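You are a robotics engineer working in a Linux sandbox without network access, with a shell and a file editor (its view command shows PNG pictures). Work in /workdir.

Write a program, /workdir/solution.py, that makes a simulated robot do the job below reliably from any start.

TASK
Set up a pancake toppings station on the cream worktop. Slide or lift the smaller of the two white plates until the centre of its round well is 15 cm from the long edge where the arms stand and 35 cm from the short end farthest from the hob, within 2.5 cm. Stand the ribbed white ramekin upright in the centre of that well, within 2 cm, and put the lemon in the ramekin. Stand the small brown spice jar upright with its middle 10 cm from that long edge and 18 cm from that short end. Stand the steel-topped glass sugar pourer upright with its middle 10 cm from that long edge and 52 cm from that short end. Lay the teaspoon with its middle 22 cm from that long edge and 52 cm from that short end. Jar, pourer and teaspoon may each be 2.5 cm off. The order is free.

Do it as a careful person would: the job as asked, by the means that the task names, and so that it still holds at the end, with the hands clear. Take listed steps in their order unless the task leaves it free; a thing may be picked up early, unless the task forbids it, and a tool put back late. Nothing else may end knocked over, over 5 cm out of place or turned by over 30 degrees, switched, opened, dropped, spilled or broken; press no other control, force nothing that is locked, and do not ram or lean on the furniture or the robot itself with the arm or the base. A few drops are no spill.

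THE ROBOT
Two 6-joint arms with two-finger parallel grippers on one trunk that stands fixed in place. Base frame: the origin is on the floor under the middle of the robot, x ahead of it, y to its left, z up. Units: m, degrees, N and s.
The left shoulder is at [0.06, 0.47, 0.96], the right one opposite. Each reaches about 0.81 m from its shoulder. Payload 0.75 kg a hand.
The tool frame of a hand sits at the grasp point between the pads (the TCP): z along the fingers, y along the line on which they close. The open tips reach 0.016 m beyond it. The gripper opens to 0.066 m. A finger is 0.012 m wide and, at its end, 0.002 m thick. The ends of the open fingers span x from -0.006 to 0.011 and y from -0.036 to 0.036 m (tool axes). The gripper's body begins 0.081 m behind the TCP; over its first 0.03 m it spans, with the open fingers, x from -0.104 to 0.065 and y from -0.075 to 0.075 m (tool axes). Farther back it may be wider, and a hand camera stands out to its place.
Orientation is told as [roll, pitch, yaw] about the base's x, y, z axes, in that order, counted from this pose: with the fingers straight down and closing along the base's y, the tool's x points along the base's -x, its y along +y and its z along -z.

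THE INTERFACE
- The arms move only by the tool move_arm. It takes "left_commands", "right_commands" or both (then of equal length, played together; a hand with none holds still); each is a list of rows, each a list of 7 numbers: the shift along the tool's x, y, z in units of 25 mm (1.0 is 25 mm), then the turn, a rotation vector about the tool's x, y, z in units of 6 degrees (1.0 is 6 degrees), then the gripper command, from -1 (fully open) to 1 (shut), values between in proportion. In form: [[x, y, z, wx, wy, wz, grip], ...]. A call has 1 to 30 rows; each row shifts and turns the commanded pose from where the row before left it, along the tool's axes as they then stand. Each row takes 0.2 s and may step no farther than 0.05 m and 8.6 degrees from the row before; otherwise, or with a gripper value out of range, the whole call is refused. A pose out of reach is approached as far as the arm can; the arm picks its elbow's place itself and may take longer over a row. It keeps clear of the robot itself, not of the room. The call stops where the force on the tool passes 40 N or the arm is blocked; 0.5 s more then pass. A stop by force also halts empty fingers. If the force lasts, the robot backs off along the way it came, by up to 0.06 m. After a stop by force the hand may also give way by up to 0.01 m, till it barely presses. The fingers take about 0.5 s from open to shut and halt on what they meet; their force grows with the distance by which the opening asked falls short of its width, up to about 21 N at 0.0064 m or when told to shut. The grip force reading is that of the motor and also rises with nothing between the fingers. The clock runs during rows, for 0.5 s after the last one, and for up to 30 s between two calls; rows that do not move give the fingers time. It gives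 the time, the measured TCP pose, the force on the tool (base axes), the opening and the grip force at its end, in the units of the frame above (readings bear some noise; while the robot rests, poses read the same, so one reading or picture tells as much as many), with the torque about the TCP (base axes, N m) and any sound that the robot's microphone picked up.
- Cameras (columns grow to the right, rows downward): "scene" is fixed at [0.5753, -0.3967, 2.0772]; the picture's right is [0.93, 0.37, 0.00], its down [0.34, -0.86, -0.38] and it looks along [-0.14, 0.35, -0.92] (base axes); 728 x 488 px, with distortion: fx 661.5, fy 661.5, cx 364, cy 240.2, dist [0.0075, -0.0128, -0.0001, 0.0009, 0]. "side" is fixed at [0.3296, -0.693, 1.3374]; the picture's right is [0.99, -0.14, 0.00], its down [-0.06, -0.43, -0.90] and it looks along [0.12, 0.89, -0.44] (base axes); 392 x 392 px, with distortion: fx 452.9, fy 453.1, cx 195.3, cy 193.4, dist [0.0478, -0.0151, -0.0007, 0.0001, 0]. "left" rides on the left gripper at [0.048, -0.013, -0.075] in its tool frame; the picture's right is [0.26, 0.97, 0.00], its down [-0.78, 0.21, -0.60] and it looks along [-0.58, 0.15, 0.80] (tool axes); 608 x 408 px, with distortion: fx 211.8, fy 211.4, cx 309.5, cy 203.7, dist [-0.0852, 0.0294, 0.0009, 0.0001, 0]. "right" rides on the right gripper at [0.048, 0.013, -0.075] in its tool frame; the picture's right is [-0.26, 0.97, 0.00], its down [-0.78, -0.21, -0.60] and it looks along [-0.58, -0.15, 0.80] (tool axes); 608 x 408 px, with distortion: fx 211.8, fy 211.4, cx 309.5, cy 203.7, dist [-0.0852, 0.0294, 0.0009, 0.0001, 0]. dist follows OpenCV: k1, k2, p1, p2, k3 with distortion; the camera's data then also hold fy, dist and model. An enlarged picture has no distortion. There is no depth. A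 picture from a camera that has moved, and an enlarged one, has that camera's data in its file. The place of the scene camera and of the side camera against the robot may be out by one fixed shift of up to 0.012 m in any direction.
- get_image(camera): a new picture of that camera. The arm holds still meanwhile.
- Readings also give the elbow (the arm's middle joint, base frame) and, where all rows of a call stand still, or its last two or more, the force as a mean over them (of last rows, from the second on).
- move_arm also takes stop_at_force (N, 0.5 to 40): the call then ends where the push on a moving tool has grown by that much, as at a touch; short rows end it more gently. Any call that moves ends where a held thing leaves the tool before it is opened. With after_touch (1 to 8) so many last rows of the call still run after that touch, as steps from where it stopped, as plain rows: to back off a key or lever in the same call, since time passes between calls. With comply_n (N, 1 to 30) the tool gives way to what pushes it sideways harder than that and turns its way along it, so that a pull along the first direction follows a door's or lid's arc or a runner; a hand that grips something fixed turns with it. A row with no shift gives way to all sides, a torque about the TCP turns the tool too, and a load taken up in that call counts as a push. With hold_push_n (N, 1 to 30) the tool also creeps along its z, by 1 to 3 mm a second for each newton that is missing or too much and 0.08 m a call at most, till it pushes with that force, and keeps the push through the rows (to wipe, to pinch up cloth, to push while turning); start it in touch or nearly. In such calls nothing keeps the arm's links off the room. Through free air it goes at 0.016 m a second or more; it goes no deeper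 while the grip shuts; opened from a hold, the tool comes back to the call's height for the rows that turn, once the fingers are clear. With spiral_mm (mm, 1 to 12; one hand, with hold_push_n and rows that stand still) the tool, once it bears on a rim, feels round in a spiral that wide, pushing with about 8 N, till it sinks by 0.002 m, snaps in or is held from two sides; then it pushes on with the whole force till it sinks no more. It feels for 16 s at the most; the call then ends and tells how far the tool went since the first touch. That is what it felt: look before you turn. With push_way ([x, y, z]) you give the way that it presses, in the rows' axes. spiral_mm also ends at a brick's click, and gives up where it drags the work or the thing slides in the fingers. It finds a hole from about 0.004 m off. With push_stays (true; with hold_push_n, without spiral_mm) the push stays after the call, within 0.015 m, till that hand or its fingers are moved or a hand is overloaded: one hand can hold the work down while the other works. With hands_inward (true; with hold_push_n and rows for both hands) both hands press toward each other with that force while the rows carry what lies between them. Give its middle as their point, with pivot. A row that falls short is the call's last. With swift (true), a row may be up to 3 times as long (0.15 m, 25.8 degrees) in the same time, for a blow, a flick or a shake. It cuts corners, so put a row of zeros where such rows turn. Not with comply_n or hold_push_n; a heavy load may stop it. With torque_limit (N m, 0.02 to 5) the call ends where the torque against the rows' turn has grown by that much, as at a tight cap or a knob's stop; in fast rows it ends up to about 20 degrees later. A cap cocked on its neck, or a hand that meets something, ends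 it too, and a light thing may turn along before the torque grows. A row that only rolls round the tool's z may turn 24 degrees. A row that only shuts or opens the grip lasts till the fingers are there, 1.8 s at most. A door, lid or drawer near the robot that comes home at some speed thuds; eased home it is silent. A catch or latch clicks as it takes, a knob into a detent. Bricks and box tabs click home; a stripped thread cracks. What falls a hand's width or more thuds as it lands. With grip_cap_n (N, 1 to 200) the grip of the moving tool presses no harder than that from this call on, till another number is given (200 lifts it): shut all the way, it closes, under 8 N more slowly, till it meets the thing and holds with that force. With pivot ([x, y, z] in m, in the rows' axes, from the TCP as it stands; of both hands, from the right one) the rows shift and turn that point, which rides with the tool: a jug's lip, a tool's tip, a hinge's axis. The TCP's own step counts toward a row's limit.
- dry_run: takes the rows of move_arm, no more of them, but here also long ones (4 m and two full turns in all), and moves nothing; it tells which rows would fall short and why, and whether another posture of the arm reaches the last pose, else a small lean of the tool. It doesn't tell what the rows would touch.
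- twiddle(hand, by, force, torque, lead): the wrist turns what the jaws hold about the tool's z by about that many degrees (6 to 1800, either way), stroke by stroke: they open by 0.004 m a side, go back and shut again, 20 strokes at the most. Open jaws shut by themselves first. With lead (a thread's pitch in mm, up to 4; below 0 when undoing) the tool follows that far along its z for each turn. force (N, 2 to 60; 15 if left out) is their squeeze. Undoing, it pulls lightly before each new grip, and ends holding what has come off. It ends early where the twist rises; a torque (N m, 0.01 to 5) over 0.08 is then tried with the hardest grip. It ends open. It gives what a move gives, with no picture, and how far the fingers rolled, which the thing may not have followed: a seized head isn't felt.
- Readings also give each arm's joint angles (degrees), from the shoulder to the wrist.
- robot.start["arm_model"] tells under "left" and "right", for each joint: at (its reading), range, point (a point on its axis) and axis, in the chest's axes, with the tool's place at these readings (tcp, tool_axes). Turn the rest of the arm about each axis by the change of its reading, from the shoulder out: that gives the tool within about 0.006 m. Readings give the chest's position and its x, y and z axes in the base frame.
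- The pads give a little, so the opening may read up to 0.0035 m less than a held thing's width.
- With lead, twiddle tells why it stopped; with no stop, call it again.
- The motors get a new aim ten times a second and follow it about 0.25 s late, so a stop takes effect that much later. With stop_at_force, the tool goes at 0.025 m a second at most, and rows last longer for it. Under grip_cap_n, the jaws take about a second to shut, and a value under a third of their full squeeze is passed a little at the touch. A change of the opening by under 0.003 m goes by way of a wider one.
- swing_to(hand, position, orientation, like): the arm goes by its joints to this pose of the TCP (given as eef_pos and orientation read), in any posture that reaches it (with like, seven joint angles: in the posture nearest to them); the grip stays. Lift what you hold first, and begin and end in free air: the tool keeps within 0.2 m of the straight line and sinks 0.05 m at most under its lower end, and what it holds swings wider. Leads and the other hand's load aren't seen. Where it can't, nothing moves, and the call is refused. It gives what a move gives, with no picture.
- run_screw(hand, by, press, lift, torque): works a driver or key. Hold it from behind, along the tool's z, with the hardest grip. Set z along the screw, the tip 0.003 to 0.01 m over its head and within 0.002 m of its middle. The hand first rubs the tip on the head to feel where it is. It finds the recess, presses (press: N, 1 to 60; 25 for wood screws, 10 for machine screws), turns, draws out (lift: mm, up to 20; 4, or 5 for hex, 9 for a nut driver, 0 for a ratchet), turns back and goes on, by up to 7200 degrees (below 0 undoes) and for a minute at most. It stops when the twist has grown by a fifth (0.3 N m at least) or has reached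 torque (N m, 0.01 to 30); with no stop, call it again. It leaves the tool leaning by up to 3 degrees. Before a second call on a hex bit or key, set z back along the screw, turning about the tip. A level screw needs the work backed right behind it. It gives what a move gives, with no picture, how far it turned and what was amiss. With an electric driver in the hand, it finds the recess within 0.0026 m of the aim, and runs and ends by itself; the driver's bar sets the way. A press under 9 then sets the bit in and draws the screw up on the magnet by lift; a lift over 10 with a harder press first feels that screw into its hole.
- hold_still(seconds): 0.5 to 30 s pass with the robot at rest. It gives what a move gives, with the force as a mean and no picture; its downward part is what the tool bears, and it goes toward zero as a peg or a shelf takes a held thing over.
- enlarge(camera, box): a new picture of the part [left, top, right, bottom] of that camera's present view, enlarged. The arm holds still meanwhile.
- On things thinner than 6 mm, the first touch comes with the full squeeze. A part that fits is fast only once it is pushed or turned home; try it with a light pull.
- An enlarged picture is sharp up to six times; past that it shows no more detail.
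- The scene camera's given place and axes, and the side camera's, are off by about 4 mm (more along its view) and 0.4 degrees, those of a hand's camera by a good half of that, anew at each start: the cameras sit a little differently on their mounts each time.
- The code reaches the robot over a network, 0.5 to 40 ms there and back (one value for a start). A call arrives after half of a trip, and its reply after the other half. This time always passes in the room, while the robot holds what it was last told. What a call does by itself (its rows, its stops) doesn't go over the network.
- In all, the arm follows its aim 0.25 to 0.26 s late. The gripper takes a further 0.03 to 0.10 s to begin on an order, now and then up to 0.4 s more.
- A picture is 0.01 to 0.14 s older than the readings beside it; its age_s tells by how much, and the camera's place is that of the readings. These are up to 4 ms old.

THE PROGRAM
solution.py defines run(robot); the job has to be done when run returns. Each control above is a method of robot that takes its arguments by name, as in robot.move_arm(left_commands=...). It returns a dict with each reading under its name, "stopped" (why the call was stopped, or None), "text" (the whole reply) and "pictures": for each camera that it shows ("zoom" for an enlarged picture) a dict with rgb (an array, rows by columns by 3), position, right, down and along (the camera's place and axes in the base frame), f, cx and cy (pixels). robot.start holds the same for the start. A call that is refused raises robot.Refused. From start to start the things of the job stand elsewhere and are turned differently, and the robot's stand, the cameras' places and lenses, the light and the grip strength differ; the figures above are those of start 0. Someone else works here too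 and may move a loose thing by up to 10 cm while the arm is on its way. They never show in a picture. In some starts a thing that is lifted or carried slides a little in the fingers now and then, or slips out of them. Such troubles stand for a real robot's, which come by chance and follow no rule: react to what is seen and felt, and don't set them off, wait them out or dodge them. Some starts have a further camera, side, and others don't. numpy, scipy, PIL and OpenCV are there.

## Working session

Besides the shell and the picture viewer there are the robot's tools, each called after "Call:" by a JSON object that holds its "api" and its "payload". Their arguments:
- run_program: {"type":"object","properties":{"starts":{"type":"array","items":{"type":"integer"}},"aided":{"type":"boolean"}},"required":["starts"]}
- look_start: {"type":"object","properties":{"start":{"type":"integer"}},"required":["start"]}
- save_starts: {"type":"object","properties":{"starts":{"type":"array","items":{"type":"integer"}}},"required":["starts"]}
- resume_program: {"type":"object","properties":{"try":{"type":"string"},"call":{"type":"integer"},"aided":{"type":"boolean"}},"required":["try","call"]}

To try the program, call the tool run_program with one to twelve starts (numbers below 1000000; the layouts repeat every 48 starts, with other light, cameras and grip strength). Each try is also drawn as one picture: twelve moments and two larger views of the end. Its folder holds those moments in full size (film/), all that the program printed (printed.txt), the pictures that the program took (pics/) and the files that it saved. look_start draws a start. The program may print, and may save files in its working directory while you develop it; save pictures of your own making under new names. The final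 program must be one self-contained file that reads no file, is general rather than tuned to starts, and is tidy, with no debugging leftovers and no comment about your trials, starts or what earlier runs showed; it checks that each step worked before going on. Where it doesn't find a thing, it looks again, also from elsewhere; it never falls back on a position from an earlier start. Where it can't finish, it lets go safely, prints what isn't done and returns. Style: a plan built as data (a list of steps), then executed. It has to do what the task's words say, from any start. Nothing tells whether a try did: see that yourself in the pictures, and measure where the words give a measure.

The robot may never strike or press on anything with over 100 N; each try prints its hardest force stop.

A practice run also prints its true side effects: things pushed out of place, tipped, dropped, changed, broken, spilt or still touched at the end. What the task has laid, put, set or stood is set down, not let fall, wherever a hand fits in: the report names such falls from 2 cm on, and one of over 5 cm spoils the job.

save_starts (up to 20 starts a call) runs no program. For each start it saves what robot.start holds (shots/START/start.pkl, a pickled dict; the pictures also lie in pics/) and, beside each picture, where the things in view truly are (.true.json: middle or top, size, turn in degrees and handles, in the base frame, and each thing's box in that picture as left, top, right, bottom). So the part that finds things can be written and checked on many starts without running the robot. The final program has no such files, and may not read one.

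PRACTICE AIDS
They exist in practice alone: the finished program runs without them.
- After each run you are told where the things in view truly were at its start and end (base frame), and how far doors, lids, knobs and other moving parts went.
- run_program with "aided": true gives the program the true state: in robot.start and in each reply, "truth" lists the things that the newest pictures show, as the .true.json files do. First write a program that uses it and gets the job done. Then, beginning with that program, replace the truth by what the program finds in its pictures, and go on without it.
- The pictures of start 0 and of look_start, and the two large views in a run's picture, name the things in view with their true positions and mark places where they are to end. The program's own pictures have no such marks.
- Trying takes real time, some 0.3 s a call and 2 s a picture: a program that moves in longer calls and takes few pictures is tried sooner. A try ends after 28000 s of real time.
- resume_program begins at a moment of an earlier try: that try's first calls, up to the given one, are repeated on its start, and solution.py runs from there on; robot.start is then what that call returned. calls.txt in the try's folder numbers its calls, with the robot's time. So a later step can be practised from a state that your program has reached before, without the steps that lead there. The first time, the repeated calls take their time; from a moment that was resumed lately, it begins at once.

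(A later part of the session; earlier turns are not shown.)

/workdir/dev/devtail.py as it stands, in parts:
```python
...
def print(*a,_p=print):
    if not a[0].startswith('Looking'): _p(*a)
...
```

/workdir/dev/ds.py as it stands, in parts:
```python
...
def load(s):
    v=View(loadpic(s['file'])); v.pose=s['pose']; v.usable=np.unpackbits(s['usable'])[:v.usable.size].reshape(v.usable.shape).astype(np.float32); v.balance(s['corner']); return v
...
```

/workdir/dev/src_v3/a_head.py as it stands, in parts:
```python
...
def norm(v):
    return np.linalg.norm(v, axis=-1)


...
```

```bash
cd /workdir && cat src/f_ways.py src/h_plan.py
```

```text
# ---------------------------------------------------------------- choosing a way

HOVER = 0.075   # the hand comes in along its fingers from this far off
CARRY_LIFT = 0.024
WORST_COST = 9.0    # poses that cost more are not considered


@dataclass(frozen=True)
class Grip:
    """How the hand takes a kind of thing. Angles are in degrees here."""
    points: dict            # the places on it that the fingers may take, each with its cost
    opening: float          # the least on the way in and out
    held: tuple = ()        # least and greatest opening with the thing in the fingers; none if it is slid
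    depth: float = 0.0      # of the taken place beyond the TCP
    tilt: float = 60        # greatest tilt of the fingers about the closing line
    leans: tuple = (0,)     # slopes of the closing line
    skew: float = 0.0       # how far the closing line may be from square to a long thing
    touches: bool = False   # the fingertips go down until they touch
    bend: float = 35        # a straighter elbow than this is avoided under its weight


GRIPS = {
    "plate": Grip({(0.035, 0, 0.007): 0, (0, 0, 0.007): 0.3, (0.064, 0, 0.01): 0.6, (0.075, 0, 0.014): 1.2}, 0.01,
                  depth=0.016, tilt=45, touches=True),
    "ramekin": Grip({(0, 0.042, 0.037): 0}, 0.036, (0.001, 0.016), tilt=45),
    "jar": Grip({(0, 0, 0.062): 0}, OPEN, (0.031, 0.048), tilt=70),
    "pourer": Grip({(0, 0, 0.112): 0}, OPEN, (0.044, 0.064), tilt=70, bend=48),
    "lemon": Grip({(0, 0, 0.0283): 0}, OPEN, (0.044, 0.063), depth=0.007, leans=tuple(range(-40, 41, 10)), skew=22),
    "spoon": Grip({(-0.035, 0, 0.001): 0, (-0.02, 0, 0.001): 0.3, (0, 0, 0.001): 0.6, (-0.046, 0, 0.001): 1}, 0.028,
                  (0.0006, 0.012), depth=0.016, tilt=55, leans=(-20, -10, 0, 10, 20), skew=62, touches=True),
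}


@dataclass
class Way:
    """How an arm moves a thing."""
    cost: float
    arm: Arm
    result: Thing       # the thing as it will then lie
    take: np.ndarray    # the hand's pose for taking it
    put: np.ndarray     # and for leaving it
    hold: np.ndarray    # its pose in the hand
    opening: float


def backed(poses, distance):
    return poses @ shift([0, 0, -distance])


def squeeze(gap, least, enough):
    """Cost of a narrow gap: 0 when it is enough, 1 at the least, infinite below that."""
    return np.where(gap < least, np.inf, ((enough - gap).clip(0) / (enough - least)) ** 2)


def foot_gap(kind, poses, obstacles):
    """The gap between a thing, at each of the poses, and the nearest of the obstacles."""
    foot = np.array([(x, 0, 0, r) for x, r in kind.footprint])
    return (cylinder_distance(apply(poses, foot[:, :3]), cylinders_of(obstacles)) - foot[:, 3]).min(-1)


class Holds:
    """All the ways in which a hand may have a kind of thing, as parallel arrays, in the thing's frame."""

    def __init__(self, name):
        self.grip = grip = GRIPS[name]
        spin, self.tilt, self.lean, point, flip = grid(np.arange(-180, 180, 10), np.arange(-20, grip.tilt + 1, 5),
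                                                       grip.leans, range(len(grip.points)), (0, 1))
        self.contact = 2 * point + flip
        self.spins = turn(2, spin * DEG)
        points = np.array(list(grip.points))[point]
        hand = (turn(2, flip * np.pi) @ turn(0, self.lean * DEG) @ turn(1, -self.tilt * DEG)
                @ DOWN @ shift([-0.003, 0, -grip.depth]))
        self.hands = shift(points) @ hand
        self.takes = self.spins @ self.hands if name == "ramekin" else shift(points) @ self.spins @ hand
        self.openings = np.full(len(spin), grip.opening)
        self.cost = (self.tilt / grip.tilt) ** 2 / 2 + (self.lean / (14 if grip.touches else 56)) ** 2
        self.cost += np.array(list(grip.points.values()))[point]
        self.take_cost = self.cost + (1.5 * squeeze(grip.skew - abs(spin), 0, grip.skew) if grip.skew else 0)
        if name == "spoon":
            for opening in np.linspace(grip.opening, OPEN, 7):
                self.openings[self.finger_gap(name) < 0.004] = opening
            self.take_cost += squeeze(self.finger_gap(name), 0, 0.004)

    def finger_gap(self, name):
        balls, radii = hand_balls(self.openings)
        return (cylinder_distance(apply(self.takes, balls), Thing(name, np.zeros(3)).cylinders()) - radii).min(1)

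    def price(self, arm, poses, cost, openings, obstacles):
        """The cost plus that of coming down to each pose: strain of the arm, nearness to the worktop and to things."""
        cost = np.where(norm(arm.wrist(poses) - arm.error[6:]) < arm.lengths[:2].sum(), cost, np.inf)
        k = cost < WORST_COST
        cost[k] += arm.strain(poses[k], self.grip.bend)
        k = cost < WORST_COST
        cost[k] += 0.3 * arm.strain(arm.above(backed(poses[k], HOVER)))
        k = cost < WORST_COST
        balls, radii = arm.balls(poses[k], np.broadcast_to(openings, k.shape)[k])
        heights = balls[..., 2] - radii
        cost[k] += squeeze(heights[:, 8:].min(1) - TOP_Z, 0.004, 0.02)
        if not self.grip.touches:
            cost[k] += squeeze(heights[:, :8].min(1) - TOP_Z, 0.001, 0.008)
        swept = (balls - np.multiply.outer(np.linspace(0, HOVER, 4), poses[k, None, :3, 2])).astype(np.float32)
        cost[k] += squeeze(WORK_AREA[1] - (arm.on_worktop(balls)[..., 1] + radii)[:, :-3].max(1), 0, 0.03)
        for thing in obstacles:
            low = heights.min(0, initial=np.inf) < thing.at[2] + thing.kind.height + 0.03
            gap = (cylinder_distance(swept[:, :, low], thing.cylinders()) - radii[low]).min((0, 2), initial=np.inf)
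            cost[k] += 2 * squeeze(gap, *((0.008, 0.035) if thing.kind.height > 0.08 else (0.001, 0.02)))
        return np.where(cost < WORST_COST, cost, np.inf)


holds_of = lru_cache(Holds)


def slide_way(arm, thing, goal, others):
    """The cheapest way for the arm to press on the thing and draw it straight to the goal, or None."""
    holds, move = holds_of(thing.name), goal - thing.at
    around = [t for t in others if not thing.bears(t)]
    gaps = foot_gap(thing.kind, shift(np.linspace(thing.at, goal, 9)), around)
    takes = shift(thing.at) @ turn(2, np.arctan2(move[1], move[0])) @ holds.takes
    cost = 2 * holds.cost + 2 * squeeze(gaps[1:].min() - min(gaps[0] - 0.005, 0), 0.002, 0.02)
    cost = holds.price(arm, takes, cost, holds.openings, others)
    cost = holds.price(arm, shift(move) @ takes, cost, holds.openings, around)
    k = cost.argmin()
    if not np.isfinite(cost[k]):
        return None
    return Way(cost[k], arm, replace(thing, at=goal), takes[k], shift(move) @ takes[k], np.linalg.inv(holds.takes[k]),
               holds.openings[k])


def carry_way(arm, thing, goal, others, taker=None):
    """The cheapest way for the arm to carry the thing to the goal, or None. The taker is to pick it up from there."""
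    if any(thing.bears(t) or (t.name == "ramekin" and t.bears(thing)) for t in others):
        return None
    holds = holds_of(thing.name)
    beside = [t for t in others if not t.bears(thing)]
    takes = thing.pose @ holds.takes
    take_cost = holds.price(arm, takes, holds.take_cost, holds.openings, beside)
    i = np.argsort(take_cost)[:min(400, np.isfinite(take_cost).sum())]
    if thing.name == "spoon":
        # The closing fingers swing it square to themselves.
        swung = takes[i] @ np.linalg.inv(holds.hands[i])
        tight = min(foot_gap(thing.kind, thing.pose, beside) - 0.005, 0)
        take_cost[i] += squeeze(foot_gap(thing.kind, swung, beside) - tight, 0.002, 0.02)

    around = [t for t in others if not (t.bears(replace(thing, at=goal)) and goal[2] > t.at[2] + 0.005)]
    # The lemon is longer than the ramekin is wide: it goes in one end first, between level, steep fingers.
    upended = thing.name == "lemon" and len(around) < len(others)
    # The hand's tilt may change on the way, too, with the spoon, which gives in the fingers as it is laid down.
    tipping = 90 if upended else 15 if thing.name == "spoon" else 0
    style = holds.tilt + 200 * holds.contact + (0 if upended else 2000 * holds.lean)
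    lies = shift(goal) @ holds.spins
    put_cost = np.where(np.isin(style, style[i, None] + np.arange(-tipping, tipping + 1, 5)), holds.cost, np.inf)
    j = np.isfinite(put_cost)
    put_cost[j] += 2 * squeeze(foot_gap(thing.kind, lies[j], around), 0.008, 0.03)
    if taker and holds.grip.skew:
        put_cost += 6 * (lies[:, :2, 1] @ unit((goal - taker.shoulder)[:2])) ** 6
    puts = lies @ holds.hands
    put_cost = holds.price(arm, puts, put_cost, holds.grip.opening, around)
    j = np.flatnonzero(np.isfinite(put_cost))

    a, b = np.nonzero(abs(style[i, None] - style[j]) <= tipping)
    swivel = abs(arm.inverse(takes[i])[a, 3::2] - arm.inverse(puts[j])[b, 3::2]).sum(1) / (130 * DEG)
    i, j = i[a], j[b]
    cost = take_cost[i] + put_cost[j] + np.where(swivel > 1, np.inf, swivel ** 2 / 2)
    tipped = abs(holds.tilt[i] - holds.tilt[j])
    if upended:
        cost += (tipped / 35 - 1) ** 2 + (holds.lean[j] / 8) ** 2 + (holds.tilt[j] / 35) ** 4
    else:
        cost += tipped / 10
    if not np.isfinite(cost).any():
        return None
    i, j = i[cost.argmin()], j[cost.argmin()]
    way = Way(cost.min(), arm, Thing(thing.name, goal, yaw_of(lies[j])), takes[i], puts[j],
              np.linalg.inv(holds.hands[i]), holds.openings[i])
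    way.cost += carry_route(way, way.take, others)[0]
    return way if way.cost < 2 * WORST_COST else None


def carry_route(way, start, others):
    """The cost and the poses of a path from just over the start to just over the way's end.

    It keeps the thing low and over the worktop, and goes round others where it can.
    """
    arm, kind = way.arm, way.result.kind
    twist, phase = twist_between(start, way.put), np.linspace(0, 1, 36)
    direct = np.array([nudge(start, twist * p) for p in phase])
    foot = np.array([(x, 0, kind.height / 2, r) for x, r in kind.footprint])
    direct[:, 2, 3] -= apply(direct @ way.hold, foot[:, :3])[..., 2].min(1) - kind.height / 2 - TOP_Z
    sideways = unit(np.cross(UP, twist[:3]))

    def gaps(path, thing):
        """The gap to the thing from the load at each pose of the path, level and upward."""
        load, cylinders = apply(path @ way.hold, foot[:, :3]), thing.cylinders()
        level = (norm(load[:, :, None, :2] - cylinders[:, :2]) - cylinders[:, 2] - foot[:, 3:]).min((1, 2))
        return level, load[..., 2].min(1) - kind.height / 2 - cylinders[0, 3]

    def route(early, late, clears):
        bend = 3 * phase * (1 - phase) * (early * (1 - phase) + late * phase)
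        path = shift(bend[:, None] * sideways) @ direct
        along = np.r_[0, np.cumsum(norm(np.diff(path[:, :3, 3], axis=0)))]
        margin = np.minimum(0.025, 0.003 + 0.4 * np.minimum(along, along[-1] - along))
        lift = np.zeros(len(path))
        for level, upward in (gaps(path, t) for t in others if t.kind.height < clears):
            lift = np.maximum(lift, -upward * (level < margin))
        lift = (lift - abs(along[:, None] - along)).max(1)
        path = arm.within_reach(shift((lift + CARRY_LIFT)[:, None] * UP) @ path)
        balls, radii = arm.balls(path, GRIPS[way.result.name].held[1])
        gap = np.min([(cylinder_distance(balls, cylinders_of(others)) - radii).min(1)]
                     + [np.maximum(*gaps(path, t)) for t in others], axis=0)
        inland = arm.on_worktop((path @ way.hold)[:, :3, 3])[:, :2].min(1)
        danger = (0.8 * margin - gap).max() / 0.008, (min(0.07, inland[0]) - inland.min()) / 0.01
        cost = along[-1] * (1 + 60 * lift.mean()) + 5 * lift.max() + 0.2 * np.minimum(arm.strain(path), 100).mean()
        return cost + (np.maximum(danger, 0) ** 2).sum() - norm(twist[:2]), path

    best = route(0, 0, 0.08)
    for step, clears in ((0.06, 0.08), (0.15, 0.08), (0.1, np.inf)):
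        if best[0] > (1.0 if step >= 0.1 else 0.05 if kind.height > 0.08 else 0.3):
            best = min(best, *map(route, *grid(*[step * np.arange(-2, 3)] * 2, clears)), key=lambda r: r[0])
    return best


# ---------------------------------------------------------------- the plan

@dataclass(frozen=True)
class Step:
    name: str
    place: object       # distances from the long edge and from the short end, or the dish that it goes in
    tolerance: float

    def goal(self, corner, things):
        if isinstance(self.place, str):
            return things[self.place].at + KINDS[self.place].floor * UP
        return apply(corner, np.array([[*self.place, 0]]))[0]

    def miss(self, corner, things):
        """How far the thing is from its goal; infinite if that cannot be seen."""
        if self.name not in things or (isinstance(self.place, str) and self.place not in things):
            return np.inf
        return norm((things[self.name].at - self.goal(corner, things))[:2])


PLAN = [
    Step("plate", (0.15, 0.35), 0.025),
    Step("spoon", (0.22, 0.52), 0.025),
    Step("pourer", (0.10, 0.52), 0.025),
    Step("ramekin", "plate", 0.02),
    Step("jar", (0.10, 0.18), 0.025),
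    Step("lemon", "ramekin", 0.025),
]
MARGIN = 0.008      # a step counts as done this far inside its tolerance
EASY_COST = 3.0
MOVE_COST = 1.5
UNDONE_COST = 40.0
TRIES_PER_THING = 7


def cheapest(ways):
    return min(filter(None, ways), key=lambda way: way.cost, default=None)


def after(things, way):
    """The things as they will lie after the way is gone."""
    old, new = things[way.result.name], way.result
    borne = {name: replace(t, at=t.at + new.at - old.at) for name, t in things.items() if old.bears(t)}
    return {**things, **borne, new.name: new}


def neighbours(thing, goal, things):
    """The other things that may be in the way where a thing is, where it goes or between."""
    line = np.linspace(thing.at, goal, 3)
    return [t for t in things.values() if t is not thing
            and norm(line - t.at).min() < thing.kind.radius + t.kind.radius + 0.04 + 1.2 * t.kind.height]


class Scheduler:
    """Puts the open steps in an order that the arms can follow, setting a thing aside first where that helps."""

    def __init__(self, station, steps):
        self.arms, self.corner, self.steps = station.arms, station.corner, steps
        self.known = {}

    def pending(self, things):
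        return [step for step in self.steps if step.tolerance - MARGIN < step.miss(self.corner, things) < np.inf]

    def ready(self, things):
        """The pending steps that do not wait for a dish."""
        pending = self.pending(things)
        return [step for step in pending if step.place not in [s.name for s in pending]]

    def way(self, step, things, goal):
        thing = things[step.name]
        near = neighbours(thing, goal, things)
        key = (*goal.round(3), *((t.name, *t.at.round(3), t.yaw if t.kind.discs else 0) for t in [thing, *near]))
            end = step.goal(self.corner, things)
            taker = min(self.arms, key=lambda arm: norm(arm.shoulder - end)) if norm(goal - end) > 0.001 else None
            self.known[key] = cheapest(carry_way(arm, thing, goal, near, taker) if GRIPS[step.name].held
                                       else slide_way(arm, thing, goal, near) for arm in self.arms)

    def direct_way(self, step, things, without=()):
        return self.way(step, {n: t for n, t in things.items() if n not in without}, step.goal(self.corner, things))

    def hinders(self, names, step, things):
        """Whether the step would be easier without these other things."""
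        way, freed = self.direct_way(step, things), self.direct_way(step, things, set(names) - {step.name, step.place})
        return freed is not None and (way is None or freed.cost < way.cost - 0.7)

    def next_way(self, things):
        """For the first step that gains nothing by waiting, or else for the cheapest."""
        waiting = []
        for step in self.ready(things):
            way = self.direct_way(step, things)
            if way and (way.cost < EASY_COST or not self.hinders([s.name for s in self.pending(things)], step, things)):
                return way
            waiting.append(way)
        return cheapest(waiting)

    def ways_aside(self, step, things):
        """Ways to some well spread free spots near a thing."""
        thing, goal = things[step.name], step.goal(self.corner, things)
        spots = apply(self.corner, np.column_stack(grid(np.arange(0.085, 0.4, 0.02), np.arange(0.07, 0.7, 0.02), 0)))
        others = [t for t in things.values() if t is not thing and not thing.bears(t)]
        width = max(radius for _, radius in thing.kind.footprint)
        spots = spots[cylinder_distance(spots, cylinders_of(others)) > width + 0.025]
        spots = spots[np.min([norm(spots - arm.shoulder) for arm in self.arms], axis=0) < 0.68]
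        spots = spots[np.minimum(norm(spots - thing.at), norm(spots - goal)) > 0.03]
        for _ in range(18):
            if len(spots):
                spot = spots[(norm(spots - thing.at) + norm(spots - goal)).argmin()]
                spots = spots[norm(spots - spot) > 0.048]
                yield from filter(None, [self.way(step, things, spot)])

    def complete(self, things, ways, limit=np.inf):
        """Add the remaining steps to the ways. Returns the whole cost and the ways."""
        for way in ways:
            things = after(things, way)
        while True:
            cost, left = sum(way.cost + MOVE_COST for way in ways), len(self.pending(things))
            if cost + MOVE_COST * left >= limit:
                return np.inf, ways
            way = self.next_way(things)
            if way is None:
                return cost + UNDONE_COST * left, ways
            things, ways = after(things, way), ways + [way]

    def openings(self, things, hard):
        """First ways that may ease the hard steps: they move the things of these steps, or what hinders them."""
        names = {step.name for step in hard}
        for step in hard:
            thing = things[step.name]
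            near = neighbours(thing, step.goal(self.corner, things), things)
            names |= {t.name for t in near
                      if foot_gap(thing.kind, thing.pose, [t]) < 0.08 or self.hinders([t.name], step, things)}
        for step in self.steps:
            if step.name in names and np.isfinite(step.miss(self.corner, things)):
                if step in self.ready(things):
                    yield from filter(None, [self.direct_way(step, things)])
                yield from self.ways_aside(step, things)

    def resume(self, things, earlier):
        """An earlier schedule, fitted to how the things now lie. None if it has become much harder."""
        ways, now = [], things
        for old in earlier:
            step = next((s for s in self.steps if s.name == old.result.name), None)
            if step is None or np.isinf(step.miss(self.corner, now)):
                return None
            goal = step.goal(self.corner, now)
            aside = norm((goal - old.result.at)[:2]) > 0.028
            way = self.way(step, now, old.result.at if aside else goal)
            if not way or way.cost > old.cost + 2 or not (aside or step in self.ready(now)):
                return None
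            ways, now = ways + [way], after(now, way)
        return None if self.pending(now) else ways

    def schedule(self, things):
        """The ways to go, in order. Where a step is hard, other openings are tried: of one way, then of two."""
        cost, ways = self.complete(things, [])
        easy = [way.result.name for way in ways if way.cost < EASY_COST]
        hard = [step for step in self.pending(things) if step.name not in easy]
        firsts = sorted(self.openings(things, hard), key=lambda way: way.cost)
        pairs = ([first, second] for first in firsts[:16] for step in hard
                 for second in self.ways_aside(step, after(things, first)))
        for opening in chain(([first] for first in firsts), pairs):
            if len(opening) > 1 and cost < UNDONE_COST and max(way.cost for way in ways) < 1.5 * EASY_COST:
                break
            other = self.complete(things, opening, cost - 0.1)
            if other[0] < cost - 0.1:
                cost, ways = other
        return ways


def run(robot):
    station = Station(robot)
    tries = {step.name: 0 for step in PLAN}
    ways = []
    for _ in range(30):
        try:
            station.survey()
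            scheduler = Scheduler(station, [step for step in PLAN if tries[step.name] < TRIES_PER_THING])
            ways = scheduler.resume(station.things, ways) or scheduler.schedule(station.things)
            if not ways:
                break
            LOG('STEP', ways[0].result.name, WAY(station, ways[0]))
            tries[ways[0].result.name] += 1
            station.move(ways[0])
            ways = ways[1:]
        except (Setback, robot.Refused) as trouble:
            LOG('SETBACK', trouble)
            print(f"Looking again: {trouble}.")
    for step in PLAN:
        if step.miss(station.corner, station.things) > step.tolerance:
            print(f"Not done: the {step.name} is not at its place.")
```

```bash
cd /workdir && cat src/g_job.py
```

```text
# ---------------------------------------------------------------- doing the job

class Station:
    """The robot at the worktop, and what it knows of the things there."""

    def __init__(self, robot):
        self.robot = robot
        self.arms = [Arm(robot, "left"), Arm(robot, "right")]
        self.scene = None
        self.corner = None
        self.things = {}
        self.lost = []      # the things that a hand camera has failed to see, where they were looked for

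    def others(self, name):
        return [t for t in self.things.values() if t.name != name]

    # -- seeing

    def survey(self):
        """With the hands out of the way, find the worktop and the things anew."""
        self.things = {}
        for arm in self.arms:
            arm.park()
        if self.corner is None:
            self.scene = View(self.robot.get_image(camera="scene")["pictures"]["scene"])
            self.corner = self.arms[0].corner = self.arms[1].corner = find_corner(self.scene)
        if self.corner is None:
            raise Setback("the worktop's corner is not to be seen")
        area = np.column_stack(grid((0, WORK_AREA[0]), (0, WORK_AREA[1]), (0, 0.1)))
        pixels = self.scene.project(apply(self.corner, area)).clip(0, self.scene.rgb.shape[1::-1])
        box = [int(v) for v in (*pixels.min(0), *pixels.max(0))]
        view = View(self.robot.enlarge(camera="scene", box=box)["pictures"]["zoom"]).seen_from(self.scene.pose)
        view.balance(self.corner)
        self.seek(view)
        SNAP(view, list(self.things.values()))
        for arm in self.arms:
            if arm.looked_at is None or len(self.things) < len(KINDS):
                self.seek(self.overview(arm))
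        CHECK(self, *self.things.values())

    def seek(self, view):
        for name in KINDS:
            if name not in self.things and (thing := find_thing(view, self.corner, name, self.others(name))):
                self.things[name] = thing

    def overview(self, arm):
        """Look over the worktop from the arm's side of it."""
        x, y, _ = apply(self.corner, np.array([[0.04, 0.35 + 0.2 * arm.sign, 0]]))[0]
        arm.travel(arm.facing(x, y, TOP_Z + 0.23, 10 * DEG))
        view = arm.look(self.others(None))
        arm.park()
        return view

    def watch(self, arm, thing):
        """Find the hand's place anew and make sure that the thing is still where it was."""
        view = arm.look(self.others(None))
        give = np.array([0.003, 0.003, 0.002, 0, 0, 0.1])
        pose, score = view.fit_pose(thing, thing.pose, give, (6, 3), self.others(None))
        LOG('  sight', thing.name, 'moved', ((pose[:3, 3] - thing.at) * 1000).round(1), 'score', round(score, 2))
        false_alarms = sum(t.name == thing.name and norm(t.at - thing.at) < 0.006 for t in self.lost)
        if score * (norm(pose[:3, 3] - thing.at) < 0.012) < 0.44 - 0.25 * false_alarms:
            self.lost.append(thing)
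            raise Setback(f"the {thing.name} is not where it was")

    def watch_load(self, way):
        """Find the hand's place anew, and the thing's place in the hand. Returns the way, set right for that."""
        arm, thing = way.arm, way.result
        view = arm.look(self.others(thing.name), [apply(way.hold, cloud) for cloud, _ in thing.kind.parts])
        self.check_held(way)
        if thing.name == "spoon":   # the fingers hide it
            return way
        give = np.array([0.008, 0.002, 0.008, 0.02, 0.1, 0.02])
        hold, score = view.seen_from(arm.mount).fit_pose(thing, way.hold, give, (30, 10, 4))
        LOG('  in hand', (twist_between(way.hold, hold) * np.repeat([1e3, 57], 3)).round(), round(score, 2))
        middle = thing.kind.height / 2 * UP[None]
        slid = apply(way.put @ hold, middle)[0] - apply(way.put @ way.hold, middle)[0]
        over_worktop = foot_gap(thing.kind, arm.pose @ hold, self.others(thing.name)) > 0.008
        if over_worktop and (score < 0.2 or slid[2] < -0.012):
            raise Setback(f"the {thing.name} has slid in the fingers")
        return replace(way, hold=hold, put=shift(-slid) @ way.put) if score > 0.28 else way

    def check_held(self, way):
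        least, greatest = GRIPS[way.result.name].held
        if not least < way.arm.width < greatest:
            raise Setback(f"the {way.result.name} is not in the fingers")

    # -- handling

    def move(self, way):
        """Do one step. Whatever happens, the hand ends empty and clear of the thing."""
        try:
            self.reach_for(way)
            (self.carry if GRIPS[way.result.name].held else self.slide)(way)
        finally:
            self.let_go(way.arm, GRIPS[way.result.name].opening)

    def reach_for(self, way):
        """Bring the hand to the thing, with an eye on it on the way in."""
        arm, thing, take = way.arm, self.things[way.result.name], way.take
        arm.travel(backed(take, HOVER))
        arm.look(self.others(None))
        for back in (HOVER, 0.045, 0.025):
            arm.go(arm.within_reach(backed(take, back)), 0.06, within=back / 6)
            self.watch(arm, thing)
        if way.opening < OPEN:
            arm.grip(way.opening)
        arm.settle(backed(take, 0.02), 0.0025)
        if GRIPS[thing.name].touches:
            arm.touch_down(shift(0.003 * UP) @ take)
        else:
            arm.go(take, 0.03, within=0.004)
        PEEK(arm)

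    def let_go(self, arm, opening):
        """Open the fingers and draw them back."""
        if arm.opening < opening - 0.007:
            arm.grip(opening)
        if arm.pose[2, 3] < TRAVEL_Z - 0.02:
            arm.follow(straight(arm.pose, backed(arm.pose, HOVER)), 0.04)
        PEEK(arm)

    def slide(self, way):
        arm = way.arm
        pressed = shift(-0.008 * UP) @ arm.pose
        end = shift(way.put[:3, 3] - way.take[:3, 3]) @ pressed
        arm.follow(straight(pressed, end), 0.04, free=False)
        short = (end - arm.pose)[:3, 3] * [1, 1, 0]
        arm.follow(straight(end, shift(short.clip(-0.01, 0.01)) @ end), 0.03, free=False)
        arm.go(shift(0.03 * UP) @ arm.pose, 0.04)

    def carry(self, way):
        arm, thing = way.arm, way.result
        if GRIPS[thing.name].touches:
            arm.send([shift(0.003 * UP) @ arm.aim])
            arm.grip(0.016)
            arm.sink(7)
        arm.grip(0)
        self.check_held(way)
        # Of what the hand has missed its aim by, the closing fingers undo all that is across the pads.
        missed = nudge(np.eye(4), twist_between(np.eye(4), np.linalg.inv(way.take) @ arm.pose) * [1, 0, 1, 0, 1, 0])
        way = replace(way, put=way.put @ missed, hold=np.linalg.inv(missed) @ way.hold)
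        if thing.name == "spoon" and arm.width < 0.004:
            # Swung square by the fingers, it has rolled on edge; when let go, it rolls back the way it came.
            swung = wrap(yaw_of(way.take @ way.hold) - self.things["spoon"].yaw)
            way = replace(way, put=shift(0.014 * np.clip(swung / (12 * DEG), -1, 1) * thing.pose[:3, 1]) @ way.put)
        try:
            way = self.bring_over(way)
        except Setback as trouble:
            if "left the tool" not in str(trouble):
                self.check_held(way)
                arm.touch_down(arm.pose)
            raise
        if thing.name == "lemon" and thing.at[2] > TOP_Z + 0.005:
            # The fingers fit between lemon and ramekin only with their tips, so they stop just inside the rim.
            middle = apply(way.put @ way.hold, thing.kind.height / 2 * UP[None])[0]
            put = shift(thing.at + 0.038 * UP - middle) @ way.put
            arm.go(shift(0.02 * UP) @ put, 0.03, within=0.003)
            arm.follow(straight(arm.pose, put), 0.02, free=False)
            PEEK(arm)
            arm.grip(0.061)
        else:
            arm.go(shift(0.02 * UP) @ way.put, 0.03, within=0.003)
            arm.touch_down(shift(0.008 * UP) @ way.put, 3)
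            PEEK(arm)

    def bring_over(self, way):
        """Carry the thing to just over its goal, a stretch at a time. Returns the way as it then stands."""
        arm, others = way.arm, self.others(way.result.name)
        arm.go(carry_route(way, arm.pose, others)[1][0], 0.04, within=0.006)
        for _ in range(12):
            way = self.watch_load(way)
            PEEK(arm, False, way.hold)
            if norm((arm.pose - arm.within_reach(shift(0.05 * UP) @ way.put))[:2, 3]) < 0.02:
                return way
            route = carry_route(way, arm.pose, others)[1]
            LOG('  route', round(carry_route(way, arm.pose, others)[0], 1), (((route @ way.hold)[::5, 2, 3] - TOP_Z) * 1000).round())
            stretches = int(norm(np.diff(route[:, :2, 3], axis=0)).sum() / 0.09) + 1
            stretch = route[1:len(route) // stretches + 1]
            arm.follow(straight(arm.pose, *stretch), 0.05)
            arm.settle(stretch[-1], 0.007)
        raise Setback(f"the {way.result.name} does not get to its place")
```

```bash
cd /workdir && ls; ls -d runs/016* 2>/dev/null | head -20; cat sm; cat lg
```

```text
build.py
dev
lg
mont.py
pics
runs
shots
sm
solution.py
src
start0
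summ.py
v
runs/016_start15
runs/016_start16
runs/016_start24
runs/016_start26
runs/016_start27
runs/016_start29
runs/016_start30
runs/016_start31
runs/016_start32
runs/016_start33
runs/016_start34
runs/016_start35
#!/usr/bin/env python3
import sys,glob,re
for d in sorted(glob.glob('runs/'+sys.argv[1]),key=lambda d:(d[:8],int(d.split('start')[1]))):
    o=[]
    for l in open(d+'/log.txt'):
        w=l.split()
        if len(w)<3: continue
        if w[2]=='STEP': o.append(f'{w[0]}:{w[3][:3]}{w[4][0].upper()}')
        elif w[2]=='SETBACK':
            t=' '.join(w[3:]); k=[v for a,v in (('not in the fingers','miss'),('not where','unseen'),('been moved','moved'),('left the','slip'),('force','force'),('reach','reach'),('blocked','blocked')) if a in t]
            o.append('!'+(k[0] if k else t[:30]))
        elif w[2]=='MOVED' and len(sys.argv)>2: o.append(f'<{w[0]} {w[3][:3]} '+re.sub(r'[\s.]+',' ',l[l.index('[')+1:l.index(']')]).strip()+'>')
        elif w[2] in('RESULT','CRASH'): o.append('\n    '+' '.join(w[2:]))
    print(d[5:].replace('start',''),' '.join(o))
#!/bin/bash
# lg RUN PATTERN [from to]
for d in runs/$1; do echo "== $d"; awk -v a=${3:-0} -v b=${4:-9999} '($1+0>=a && $1+0<=b) || $1+0==0' $d/log.txt | grep -E "$2" | sed -E 's/^ *([0-9]+) +[0-9]+ /\1 /; s/  */ /g; s/\. / /g; s/\[ /[/g; s/\.? ?\]/]/g; s/stopped in //; s/\(the readings.*//; s/; the commanded pose.*//' | cut -c1-${W:-200}; done
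```

```bash
cd /workdir && ls runs/016_start15 runs/016_start16; tail -n 12 runs/016_start15/log.txt; echo; tail -n 5 runs/016_start15/printed.txt; tail -n 5 runs/016_start15/calls.txt; echo ---; tail -n 6 runs/016_start16/log.txt; tail -n 5 runs/016_start16/printed.txt; ls -la --time-style=full-iso runs/016_start15 runs/016_start16 runs/016_start24; ls -d runs/015*
```

```text
runs/016_start15:
calls.txt
film
film.png
log.txt
pics
printed.txt
solution.py

runs/016_start16:
log.txt
pics
printed.txt
solution.py
 35    73    cand plate [0.438 0.018 0.85 ] 0.95 0.94
 35    73    cand ramekin [ 0.424 -0.297  0.85 ] 0.92 0.88
 35    73    cand jar [ 0.492 -0.409  0.85 ] 0.79 0.95
 35    73    cand pourer [0.682 0.111 0.85 ] 0.84 0.81
 35    73    cand lemon [ 0.638 -0.348  0.85 ] 0.86 0.9
 35    73    cand spoon [ 0.618 -0.148  0.85 ] 0.87 0.74
 35    73 SURVEY plate [ 86 468   0] e[0 0] ramekin [ 72 154   0] e[0 2] jar [140  41   0] e[0 0] pourer [330 561   0] e[0 1] lemon [286 102   0] e[ 0 -2] y2 spoon [266 302   0] e[0 1] y0
 35    73 STEP spoon right cost 1.6 to [0.09 0.27] skew 20 x -37 op 41 | tilt 35 lean 0 q[ 27 -27  40  26  52 -58] | tilt 35 lean 0 q[  30  -42   69   29   77 -123]
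 36    80   mv r [ 0.581 -0.168  1.036] err [ 2.1  1.1 -7.5 -0.3  1.4  0.4] q [ 23. -44.  40.  23.  70. -52.] lead [-2. -0.  8.] h [ 1. -1.]  F [-24.  -9.  -8.]
 37    80   look r jump [ 1.7 -2.6 -0.4 -0.2 -0.3 -0.1] n 6 res [0.1, 0.4, 0.3, 0.2, 0.9, 0.4] e [-1.   0.1 -0.2  3.9  1.9  0.8  9.  -4.3  0.8]
 38    83   mv r [ 0.601 -0.16   0.927] err [-2.  -0.6  0.7  0.2  0.1  0.3] q [ 24. -39.  50.  27.  55. -61.] lead [1. 1. 8.] h [1. 1.]  F [3. 1. 6.]
 39    83   look r jump [-0.2 -0.3  1.2  0.2  0.2 -0.1] n 5 res [0.3, 0.3, 0.4, 0.7, 0.5] e [-1.1 -0.1 -0.2  4.1  2.1  1.   9.2 -4.2  0.9]

35 72.7 s enlarge
36 79.8 s move_arm
37 79.8 s get_image
38 82.6 s move_arm
39 82.6 s get_image
---
 46    97    cand jar [ 0.515 -0.308  0.85 ] 0.8 0.94
 46    97    cand jar [ 0.515 -0.308  0.85 ] 0.61 0.93
 46    97    cand pourer [0.666 0.1   0.85 ] 0.74 0.77
 46    97    cand lemon [ 0.702 -0.29   0.85 ] 0.96 0.88
 46    97    cand spoon [ 0.592 -0.199  0.85 ] 0.87 0.56
 46    97 SURVEY plate [110 450   0] e[0 0] ramekin [49 47  0] e[ 0 -1] jar [218 141   0] e[ 0 -1] pourer [365 551   0] e[1 0] lemon [404 161   0] e[3 0] y-7 spoon [294 250   0] e[ 0 -2] y-0
runs/016_start15:
total 1292
drwxr-xr-x  4 agent agent    4096 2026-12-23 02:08:41.111035324 +0000 .
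drwxr-xr-x 74 agent agent    4096 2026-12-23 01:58:32.515009654 +0000 ..
-rw-r--r--  1 agent agent     738 1970-01-01 00:00:00.000000000 +0000 calls.txt
drwxr-xr-x  2 agent agent    4096 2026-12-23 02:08:41.103035323 +0000 film
-rw-r--r--  1 agent agent 1213490 1970-01-01 00:00:00.000000000 +0000 film.png
-rw-r--r--  1 agent agent    6781 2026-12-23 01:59:20.399011674 +0000 log.txt
drwxr-xr-x  2 agent agent    4096 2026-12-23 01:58:58.075895666 +0000 pics
-rw-r--r--  1 agent agent       0 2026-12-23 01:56:22.401774619 +0000 printed.txt
-rw-r--r--  1 agent agent   74555 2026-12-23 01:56:22.056235442 +0000 solution.py

runs/016_start16:
total 100
drwxr-xr-x  4 agent agent  4096 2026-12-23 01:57:14.231006352 +0000 .
drwxr-xr-x 74 agent agent  4096 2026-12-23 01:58:32.515009654 +0000 ..
drwxr-xr-x  2 agent agent  4096 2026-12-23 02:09:36.935037678 +0000 .link
-rw-r--r--  1 agent agent  7315 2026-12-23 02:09:39.247037776 +0000 log.txt
drwxr-xr-x  2 agent agent  4096 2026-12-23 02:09:36.931037678 +0000 pics
-rw-r--r--  1 agent agent     0 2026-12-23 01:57:13.889640656 +0000 printed.txt
-rw-r--r--  1 agent agent 74555 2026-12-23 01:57:13.553918836 +0000 solution.py

runs/016_start24:
total 3544
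drwxr-xr-x  4 agent agent    4096 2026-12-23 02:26:06.347079410 +0000 .
drwxr-xr-x 74 agent agent    4096 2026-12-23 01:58:32.515009654 +0000 ..
-rw-r--r--  1 agent agent    5027 1970-01-01 00:00:00.000000000 +0000 calls.txt
drwxr-xr-x  2 agent agent    4096 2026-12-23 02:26:06.323079409 +0000 film
-rw-r--r--  1 agent agent 1237537 1970-01-01 00:00:00.000000000 +0000 film.png
-rw-r--r--  1 agent agent   42847 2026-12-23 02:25:25.051077668 +0000 log.txt
drwxr-xr-x  2 agent agent   12288 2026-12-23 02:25:23.207077590 +0000 pics
-rw-r--r--  1 agent agent       0 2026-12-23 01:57:10.023006175 +0000 printed.txt
-rw-r--r--  1 agent agent 2227666 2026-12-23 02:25:25.056793142 +0000 snaps.pkl
-rw-r--r--  1 agent agent   74555 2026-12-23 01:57:09.675027542 +0000 solution.pyls: cannot access 'runs/015*': No such file or directory
```

```bash
cd /workdir && W=230 ./lg '016_start31' '.' 100 150
```

```text
== runs/016_start31
100 mv r [0.14 -0.2 1.1] err [-1.1 -4 9.2 0.7 -1.3 -0.4] q [77 -93 85 -11 99 2] lead [2 0 6] h [-1 1] F [4 12 7]
101 grip r 0.066 -> 0.0657
102 cand plate [0.454 -0.042 0.85] 0.91 0.92
102 cand ramekin [0.406 -0.342 0.85] 0.92 0.91
102 cand jar [0.501 -0.186 0.85] 0.82 0.94
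102 cand pourer [0.649 0.152 0.85] 0.92 0.82
102 cand lemon [0.698 -0.255 0.85] 0.88 0.89
102 cand spoon [0.525 0.121 0.85] 0.91 0.85
102 SURVEY plate [153 349 0] e[0 1] ramekin [108 48 0] e[0 1] jar [202 204 0] e[0 -1] pourer [346 544 0] e[1 0] lemon [398 138 0] e[2 -1] y1 spoon [223 512 0] e[0 1] y1
102 STEP pourer left cost 0.9 to [0.1 0.52] skew 40 x 10 op 66 | tilt 45 lean 0 q[-27 -39 49 -13 37 18] | tilt 45 lean 0 q[-38 -71 99 -46 30 65]
103 mv l [0.61 0.184 1.035] err [1.6 -1 -6.6 -0.2 1.6 -0.2] q [-25 -52 58 -15 43 19] lead [-0 1 19] h [1 -1] F [-20 7 -4]
104 look l jump [0.7 0.2 -0.9 -0.1 0.1 0.1] n 3 res [0.1, 0.4, 0.8] e [-0.1 -0 -0.1 -1.6 0.4 2.8 9 14.6 -1.5]
105 mv l [0.61 0.184 1.017] err [-0.4 0.1 -4.4 0.2 0.5 0] q [-26 -53 62 -15 38 20] lead [0 1 23] h [-1 1] F [24 -10 2]
106 look l jump [0.5 -0.1 -0 -0.1 -0.1 0] n 3 res [0.1, 0.4, 0.7] e [-0.1 0 -0.1 -1.6 0.3 2.8 9.2 14.8 -1.6]
106 sight pourer moved [-0.3 0.2 0.2] score 0.84
107 mv l [0.626 0.171 0.996] err [-2.1 -1.7 5 0 -0.5 -0] q [-27 -49 58 -14 37 19] lead [2 2 18] h [1 -1] F [-18 10 -3]
108 look l jump [0.4 0.1 0.1 -0 -0 0] n 3 res [0.1, 0.3, 1.2] e [-0.1 0 -0.1 -1.7 0.3 2.9 9.4 14.7 -1.7]
108 sight pourer moved [-0.4 0.2 0.2] score 0.83
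109 mv l [0.637 0.162 0.982] err [0.9 -1.5 -0.5 -0.3 -0.2 0.1] q [-27 -44 54 -14 37 19] lead [1 4 19] h [1 -1] F [-19 11 -2]
110 look l jump [0.2 0.6 0.4 -0.1 0 0.1] n 3 res [0.3, 0.9, 0.6] e [-0 -0.1 -0.1 -1.7 0.3 2.9 9.4 14.5 -1.7]
110 sight pourer moved [0.3 -0.5 -0.3] score 0.69
111 mv l [0.639 0.159 0.978] err [0.3 1.3 -0.4 0.3 -0.1 0.2] q [-27 -43 53 -13 37 18] lead [1 3 19] h [1 -1] F [-21 12 -4]
112 mv l [0.65 0.15 0.964] err [-1.3 -0.6 1.1 0 0.3 -0.1] q [-27 -40 49 -13 38 18] lead [2 3 18] h [1 -1] F [-24 12 -3]
113 peek pourer [0.645, 0.144, 0.917] tilt 0 yaw 60.0 [0.85, 0.985] hand [0.648 0.141 0.965] w 0.066
114 grip l 0 -> 0.053
115 mv l [0.65 0.15 0.989] err [-0.5 -0.3 -8.7 0.5 1 -0.2] q [-27 -39 45 -12 42 17] lead [3 3 27] h [-1 -1] F [-2 0 -8]
116 mv l [0.65 0.15 0.989] err [0.9 -0.3 -8.9 0.2 0.4 -0.3] q [-27 -39 45 -13 42 17] lead [2 4 35] h [-1 0.5] F [27 -14 -1]
117 mv l [0.65 0.15 0.989] err [0.1 0.9 -8.5 0.4 0.7 0] q [-27 -40 45 -12 42 17] lead [2 3 44] h [-1 0.3] F [11 -7 -11]
118 mv l [0.65 0.15 0.989] err [1 0.9 -4.7 0.1 0.3 0.3] q [-27 -40 45 -12 42 16] lead [0 2 49] h [-1 -0.7] F [17 -8 -11]
119 look l jump [0 0 0 0 -0 -0] n 1 res [0.1] e [-0 -0.1 -0.1 -1.7 0.3 2.9 9.4 14.5 -1.7]
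119 in hand [-4 2 7 -0 -4 0] 0.68
119 peek pourer [0.645, 0.144, 0.937] tilt 0 yaw 61.0 [0.869, 1.005] hand [0.65 0.142 0.985] w 0.053
119 route 0.2 [24 24 38 38 38 38 24 24]
120 STOPPED [-17.3, 8.5, -6.2] [-1.6, -2.2, -2.3] row 3 (left hand): the force on the tool passed its limit at 40 N 
121 STOPPED [-21.7, 11.2, -9.0] [-1.2, -1.9, -3.3] row 5 (left hand): the force on the tool passed its limit at 40 N 
122 STOPPED [-23.6, 10.9, -9.6] [-1.0, -1.7, -1.5] row 6 (left hand): the force on the tool passed its limit at 40 N 
123 STOPPED [-12.5, 5.9, -5.0] [-1.1, -1.0, -0.9] row 5 (left hand): the force on the tool passed its limit at 40 N 
124 STOPPED [-18.8, 10.1, -10.2] [-0.9, -1.3, -0.8] row 5 (left hand): the force on the tool passed its limit at 40 N 
125 STOPPED [-23.3, 11.8, -9.7] [-0.6, -1.3, -1.6] row 5 (left hand): the force on the tool passed its limit at 40 N 
126 STOPPED [-20.6, 10.2, -10.1] [-1.1, -1.2, -1.4] row 5 (left hand): the force on the tool passed its limit at 40 N 
127 STOPPED [-24.1, 11.7, -8.7] [-1.1, -0.1, -0.7] row 5 (left hand): the force on the tool passed its limit at 40 N 
128 STOPPED [-24.2, 12.2, -9.6] [-0.3, -0.3, -1.1] row 5 (left hand): the force on the tool passed its limit at 40 N 
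129 STOPPED [-24.4, 11.9, -10.1] [0.7, -0.2, -0.6] row 5 (left hand): the force on the tool passed its limit at 40 N 
130 STOPPED [-24.2, 13.3, -9.8] [0.1, -0.2, -0.9] row 5 (left hand): the force on the tool passed its limit at 40 N 
131 STOPPED [-14.1, 6.9, -5.5] [0.3, -1.4, -0.6] row 5 (left hand): the force on the tool passed its limit at 40 N 
132 STOPPED [-13.1, 7.0, -5.9] [-0.7, -0.2, -0.4] row 5 (left hand): the force on the tool passed its limit at 40 N 
133 STOPPED [-23.8, 12.6, -11.0] [-0.6, -0.1, -0.2] row 5 (left hand): the force on the tool passed its limit at 40 N 
134 STOPPED [-21.7, 12.6, -9.1] [-0.5, -0.2, -0.1] row 5 (left hand): the force on the tool passed its limit at 40 N 
135 mv l [0.639 0.149 0.985] err [1.8 0.1 12.5 0.3 -1 -0.6] q [-27 -41 44 -12 46 19] lead [0 2 49] h [-1 1] contact F [10 -5 -16]
136 STOPPED [-25.0, 11.9, -8.9] [0.6, -0.7, -1.3] row 4 (left hand): the force on the tool passed its limit at 40 N 
137 sunk 7.5 z 0.9875 [3.0, -1.8, 2.5]
138 sunk 13.8 z 0.9737 [4.2, -2.6, 3.7]
139 sunk 7.5 z 0.9662 [11.6, -6.3, 9.0]
140 sunk -0.1 z 0.9663 [1.6, -0.5, 5.3]
141 grip l 0.066 -> 0.066
142 mv l [0.605 0.183 1.02] err [1 1.1 44.3 -1.3 -3.7 -0.4] q [-26 -56 59 -14 42 22] lead [-0 1 4] h [-1 1] F [21 -10 3]
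143 peek pourer [0.639, 0.144, 0.917] tilt 0 yaw 58.0 [0.85, 0.985] hand [0.605 0.175 1.065] w 0.066
143 SETBACK the arm does not get on
144 mv l [0.14 0.2 1.1] err [-0.9 0.6 -0.8 -0.1 -1.6 0.4] q [-77 -91 85 3 96 -7] lead [0 0 5] h [-1 1] F [5 -13 6]
145 cand plate [0.454 -0.042 0.85] 0.91 0.92
145 cand ramekin [0.406 -0.342 0.85] 0.92 0.91
145 cand jar [0.501 -0.186 0.85] 0.82 0.94
145 cand pourer [0.642 0.153 0.85] 0.86 0.8
145 cand lemon [0.698 -0.255 0.85] 0.87 0.89
145 cand spoon [0.525 0.121 0.85] 0.91 0.84
145 SURVEY plate [153 349 0] e[0 1] ramekin [108 48 0] e[0 1] jar [202 205 0] e[0 0] pourer [339 545 0] e[0 1] lemon [399 138 0] e[3 -1] y1 spoon [223 512 0] e[0 1] y1
145 STEP pourer left cost 0.8 to [0.1 0.52] skew 50 x 9 op 66 | tilt 45 lean 0 q[-25 -39 48 -25 42 36] | tilt 45 lean 0 q[-38 -71 100 -46 30 65]
146 mv l [0.61 0.192 1.035] err [1 -0.8 6 -0.4 1.4 -0.2] q [-22 -51 54 -25 50 35] lead [-1 1 -1] h [1 -1] F [-20 7 -3]
147 look l jump [-0.4 -0.4 -1 0 0 -0.2] n 4 res [0.1, 0.1, 0.4, 0.7] e [-0 -0 -0.1 -1.8 0.4 3.1 9.3 14.5 -2]
148 mv l [0.61 0.192 1.017] err [1.6 0.6 -3 0.2 0.2 -0.3] q [-22 -51 59 -26 44 39] lead [-2 0 2] h [-1 1] F [21 -8 4]
149 look l jump [-0.2 -0.5 0.2 -0 -0 -0] n 4 res [0.2, 0.1, 0.4, 0.6] e [-0.1 -0 -0.1 -1.8 0.4 3 9.3 14.4 -2]
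149 sight pourer moved [0.1 0 -0.1] score 0.83
150 mv l [0.623 0.175 0.996] err [-1.4 -1.3 1.9 0 -0.3 0.2] q [-24 -47 56 -25 42 37] lead [-1 2 0] h [1 -1] F [-19 10 -2]
```

```bash
cd /workdir && cat dev/devtail.py | head -150; grep -h STOPPED runs/016_start31/log.txt | head -2; python3 - <<'E'
import pickle,numpy as np
s=pickle.load(open('shots/0/start.pkl','rb'))
m=s['arm_model']['left'];j=np.array([m['point'][i] for i in (1,3,5)]+[m['tcp']]);print(np.linalg.norm(np.diff(j,axis=0),axis=1))
E
```

```text
# ================= development only
import pickle, traceback, time
np.set_printoptions(suppress=True, linewidth=250)
_N={'side plate':'plate','ramekin':'ramekin','spice jar':'jar','sugar pourer':'pourer','lemon':'lemon','teaspoon':'spoon'}
class _D: f=None; truth={}; n=0; t=0; c0=None; fmax=0; snaps=[]
def LOG(*a):
    _D.f.write(f'{_D.n:3d} {_D.t:5.0f} '+' '.join(map(str,a))+'\n'); _D.f.flush()
def SNAP(view,things):
    _D.snaps.append(dict(n=_D.n,pose=view.pose,things=[(t.name,t.at,t.yaw) for t in things],truth=dict(_D.truth),usable=np.packbits(view.usable>0)))
def WAY(st,w):
    def d(P): return f'tilt {np.arccos(-P[2,2])/DEG:.0f} lean {np.arcsin(P[2,1])/DEG:.0f} q{(w.arm.joints_for(P)/DEG).round().astype(int)}'
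    t=st.things[w.result.name]; L=np.linalg.inv(t.pose)@w.take
    return f'{w.arm.side} cost {w.cost:.1f} to {apply(np.linalg.inv(st.corner),w.result.at[None])[0,:2].round(2)} skew {np.arctan(L[0,1]/L[1,1])/DEG:.0f} x {(L[0,3]+.016*L[0,2])*1e3:.0f} op {w.opening*1e3:.0f} | {d(w.take)} | {d(w.put)}'
def PEEK(arm,pic=True,hold=None):
    if _D.c0 is None: return
    if pic: arm.robot.get_image(camera=arm.side)
    near=min(_D.truth,key=lambda k:norm(np.array(_D.truth[k]['centre'])-arm.pose[:3,3])); T=_D.truth[near]
    _D.snaps.append(dict(n=-_D.n,hand=arm.pose,hold=hold,mount=arm.mount,width=arm.width,truth=dict(_D.truth),name=near))
    LOG('  peek',near,T['centre'],'tilt',T.get('tilt'),'yaw',T.get('yaw'),T.get('foot_top_z'),'hand',(arm.pose[:3,3]+_D.off).round(3),'w',arm.width)
def CHECK(st,*things):
    _D.corner=st.corner
    o=[]
    for t in things:
        loc=apply(np.linalg.inv(st.corner),t.at[None])[0]; s=f'{t.name} {(loc*1000).round().astype(int)}'
        if _D.c0 is not None and t.name in _D.truth:
            _D.off=np.r_[_D.c0+[.2,.3]-apply(st.corner,np.array([[.2,.3,0]]))[0,:2],0]
            T=_D.truth[t.name]; s+=f' e{((loc[:2]-(T["centre"][:2]-_D.c0))*1000).round().astype(int)}'
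            if t.kind.discs: s+=f' y{wrap(2*(t.yaw-T["yaw"]*DEG))/2/DEG:.0f}'
        o.append(s)
    LOG('  CHECK' if len(things)==1 else 'SURVEY',*o)
class _Spy:
    def __init__(s,r):
        s._r=r; s.start=r.start; s.Refused=r.Refused; s._see(r.start)
        if 'plate' in _D.truth: _D.c0=np.array(_D.truth['plate']['centre'][:2])-[.11,.45]
    def _see(s,r):
        _D.t=r.get("t",_D.t); _D.last=r
        for t in r.get('truth') or []:
            if t['name'] in _N:
                n=_N[t['name']]; old=_D.truth.get(n,t); _D.truth[n]=t; d=np.array(t['centre'])-old['centre']
                if norm(d)>.008 and n!=getattr(_D,'held',None): LOG('MOVED',n,(d*1e3).round(),'to',t['centre'],'yaw',old.get('yaw'),t.get('yaw'),'tilt',t.get('tilt'))
        for h in('left','right'):
            f=norm(np.array(r.get(h+'_contact_force',[0.])))
            if f>33: LOG('  force',h,round(f))
        if r.get('stopped'): LOG('STOPPED',r.get('left_contact_force'),r.get('right_contact_force'),r['stopped'])
        for l in r.get('text','').split('\n'):
            if 'sound' in l or 'heard' in l: LOG('SOUND',l)
    def __getattr__(s,k):
        def call(**kw):
            r=getattr(s._r,k)(**kw); _D.n+=1; s._see(r); return r
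        return call
def _wrap(f,before):
    def g(s,*a):
        if before: _D.held=a[0].result.name
        try: return f(s,*a)
        finally:
            if not before: _D.held=None
    return g
Station.carry=_wrap(Station.carry,1); Station.slide=_wrap(Station.slide,1); Station.survey=_wrap(Station.survey,0)
def print(*a,_p=print):
    if not a[0].startswith('Looking'): _p(*a)
def _result():
    T=_D.truth; G=dict(plate=(.15,.35),jar=(.1,.18),pourer=(.1,.52),spoon=(.22,.52)); G={k:_D.c0+v for k,v in G.items()}
    G['ramekin']=T['plate']['centre'][:2]; G['lemon']=T['ramekin']['centre'][:2]
    LOG('RESULT',*[f"{k[:3]} {norm(np.array(T[k]['centre'][:2])-G[k])*1e3:.0f}"+(f"/t{T[k]['tilt']:.0f}" if T[k].get('tilt',0)>(25 if k=='spoon' else 2) else '') for k in G],'z',T['lemon']['centre'][2])
_run=run
def run(robot):
    _D.f=open('log.txt','w')
    try: _run(_Spy(robot))
    except Exception: LOG('CRASH',traceback.format_exc()); print(traceback.format_exc())
    if _D.c0 is not None: _result()
    pickle.dump(dict(snaps=_D.snaps,corner=getattr(_D,'corner',None),c0=_D.c0),open('snaps.pkl','wb'))
120   246 STOPPED [-17.3, 8.5, -6.2] [-1.6, -2.2, -2.3] stopped in row 3 (left hand): the force on the tool passed its limit at 40 N (the readings are from after the stop); the commanded pose is now the measured one
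121   248 STOPPED [-21.7, 11.2, -9.0] [-1.2, -1.9, -3.3] stopped in row 5 (left hand): the force on the tool passed its limit at 40 N (the readings are from after the stop); the commanded pose is now the measured one
[0.30580389 0.30001907 0.19981286]
```

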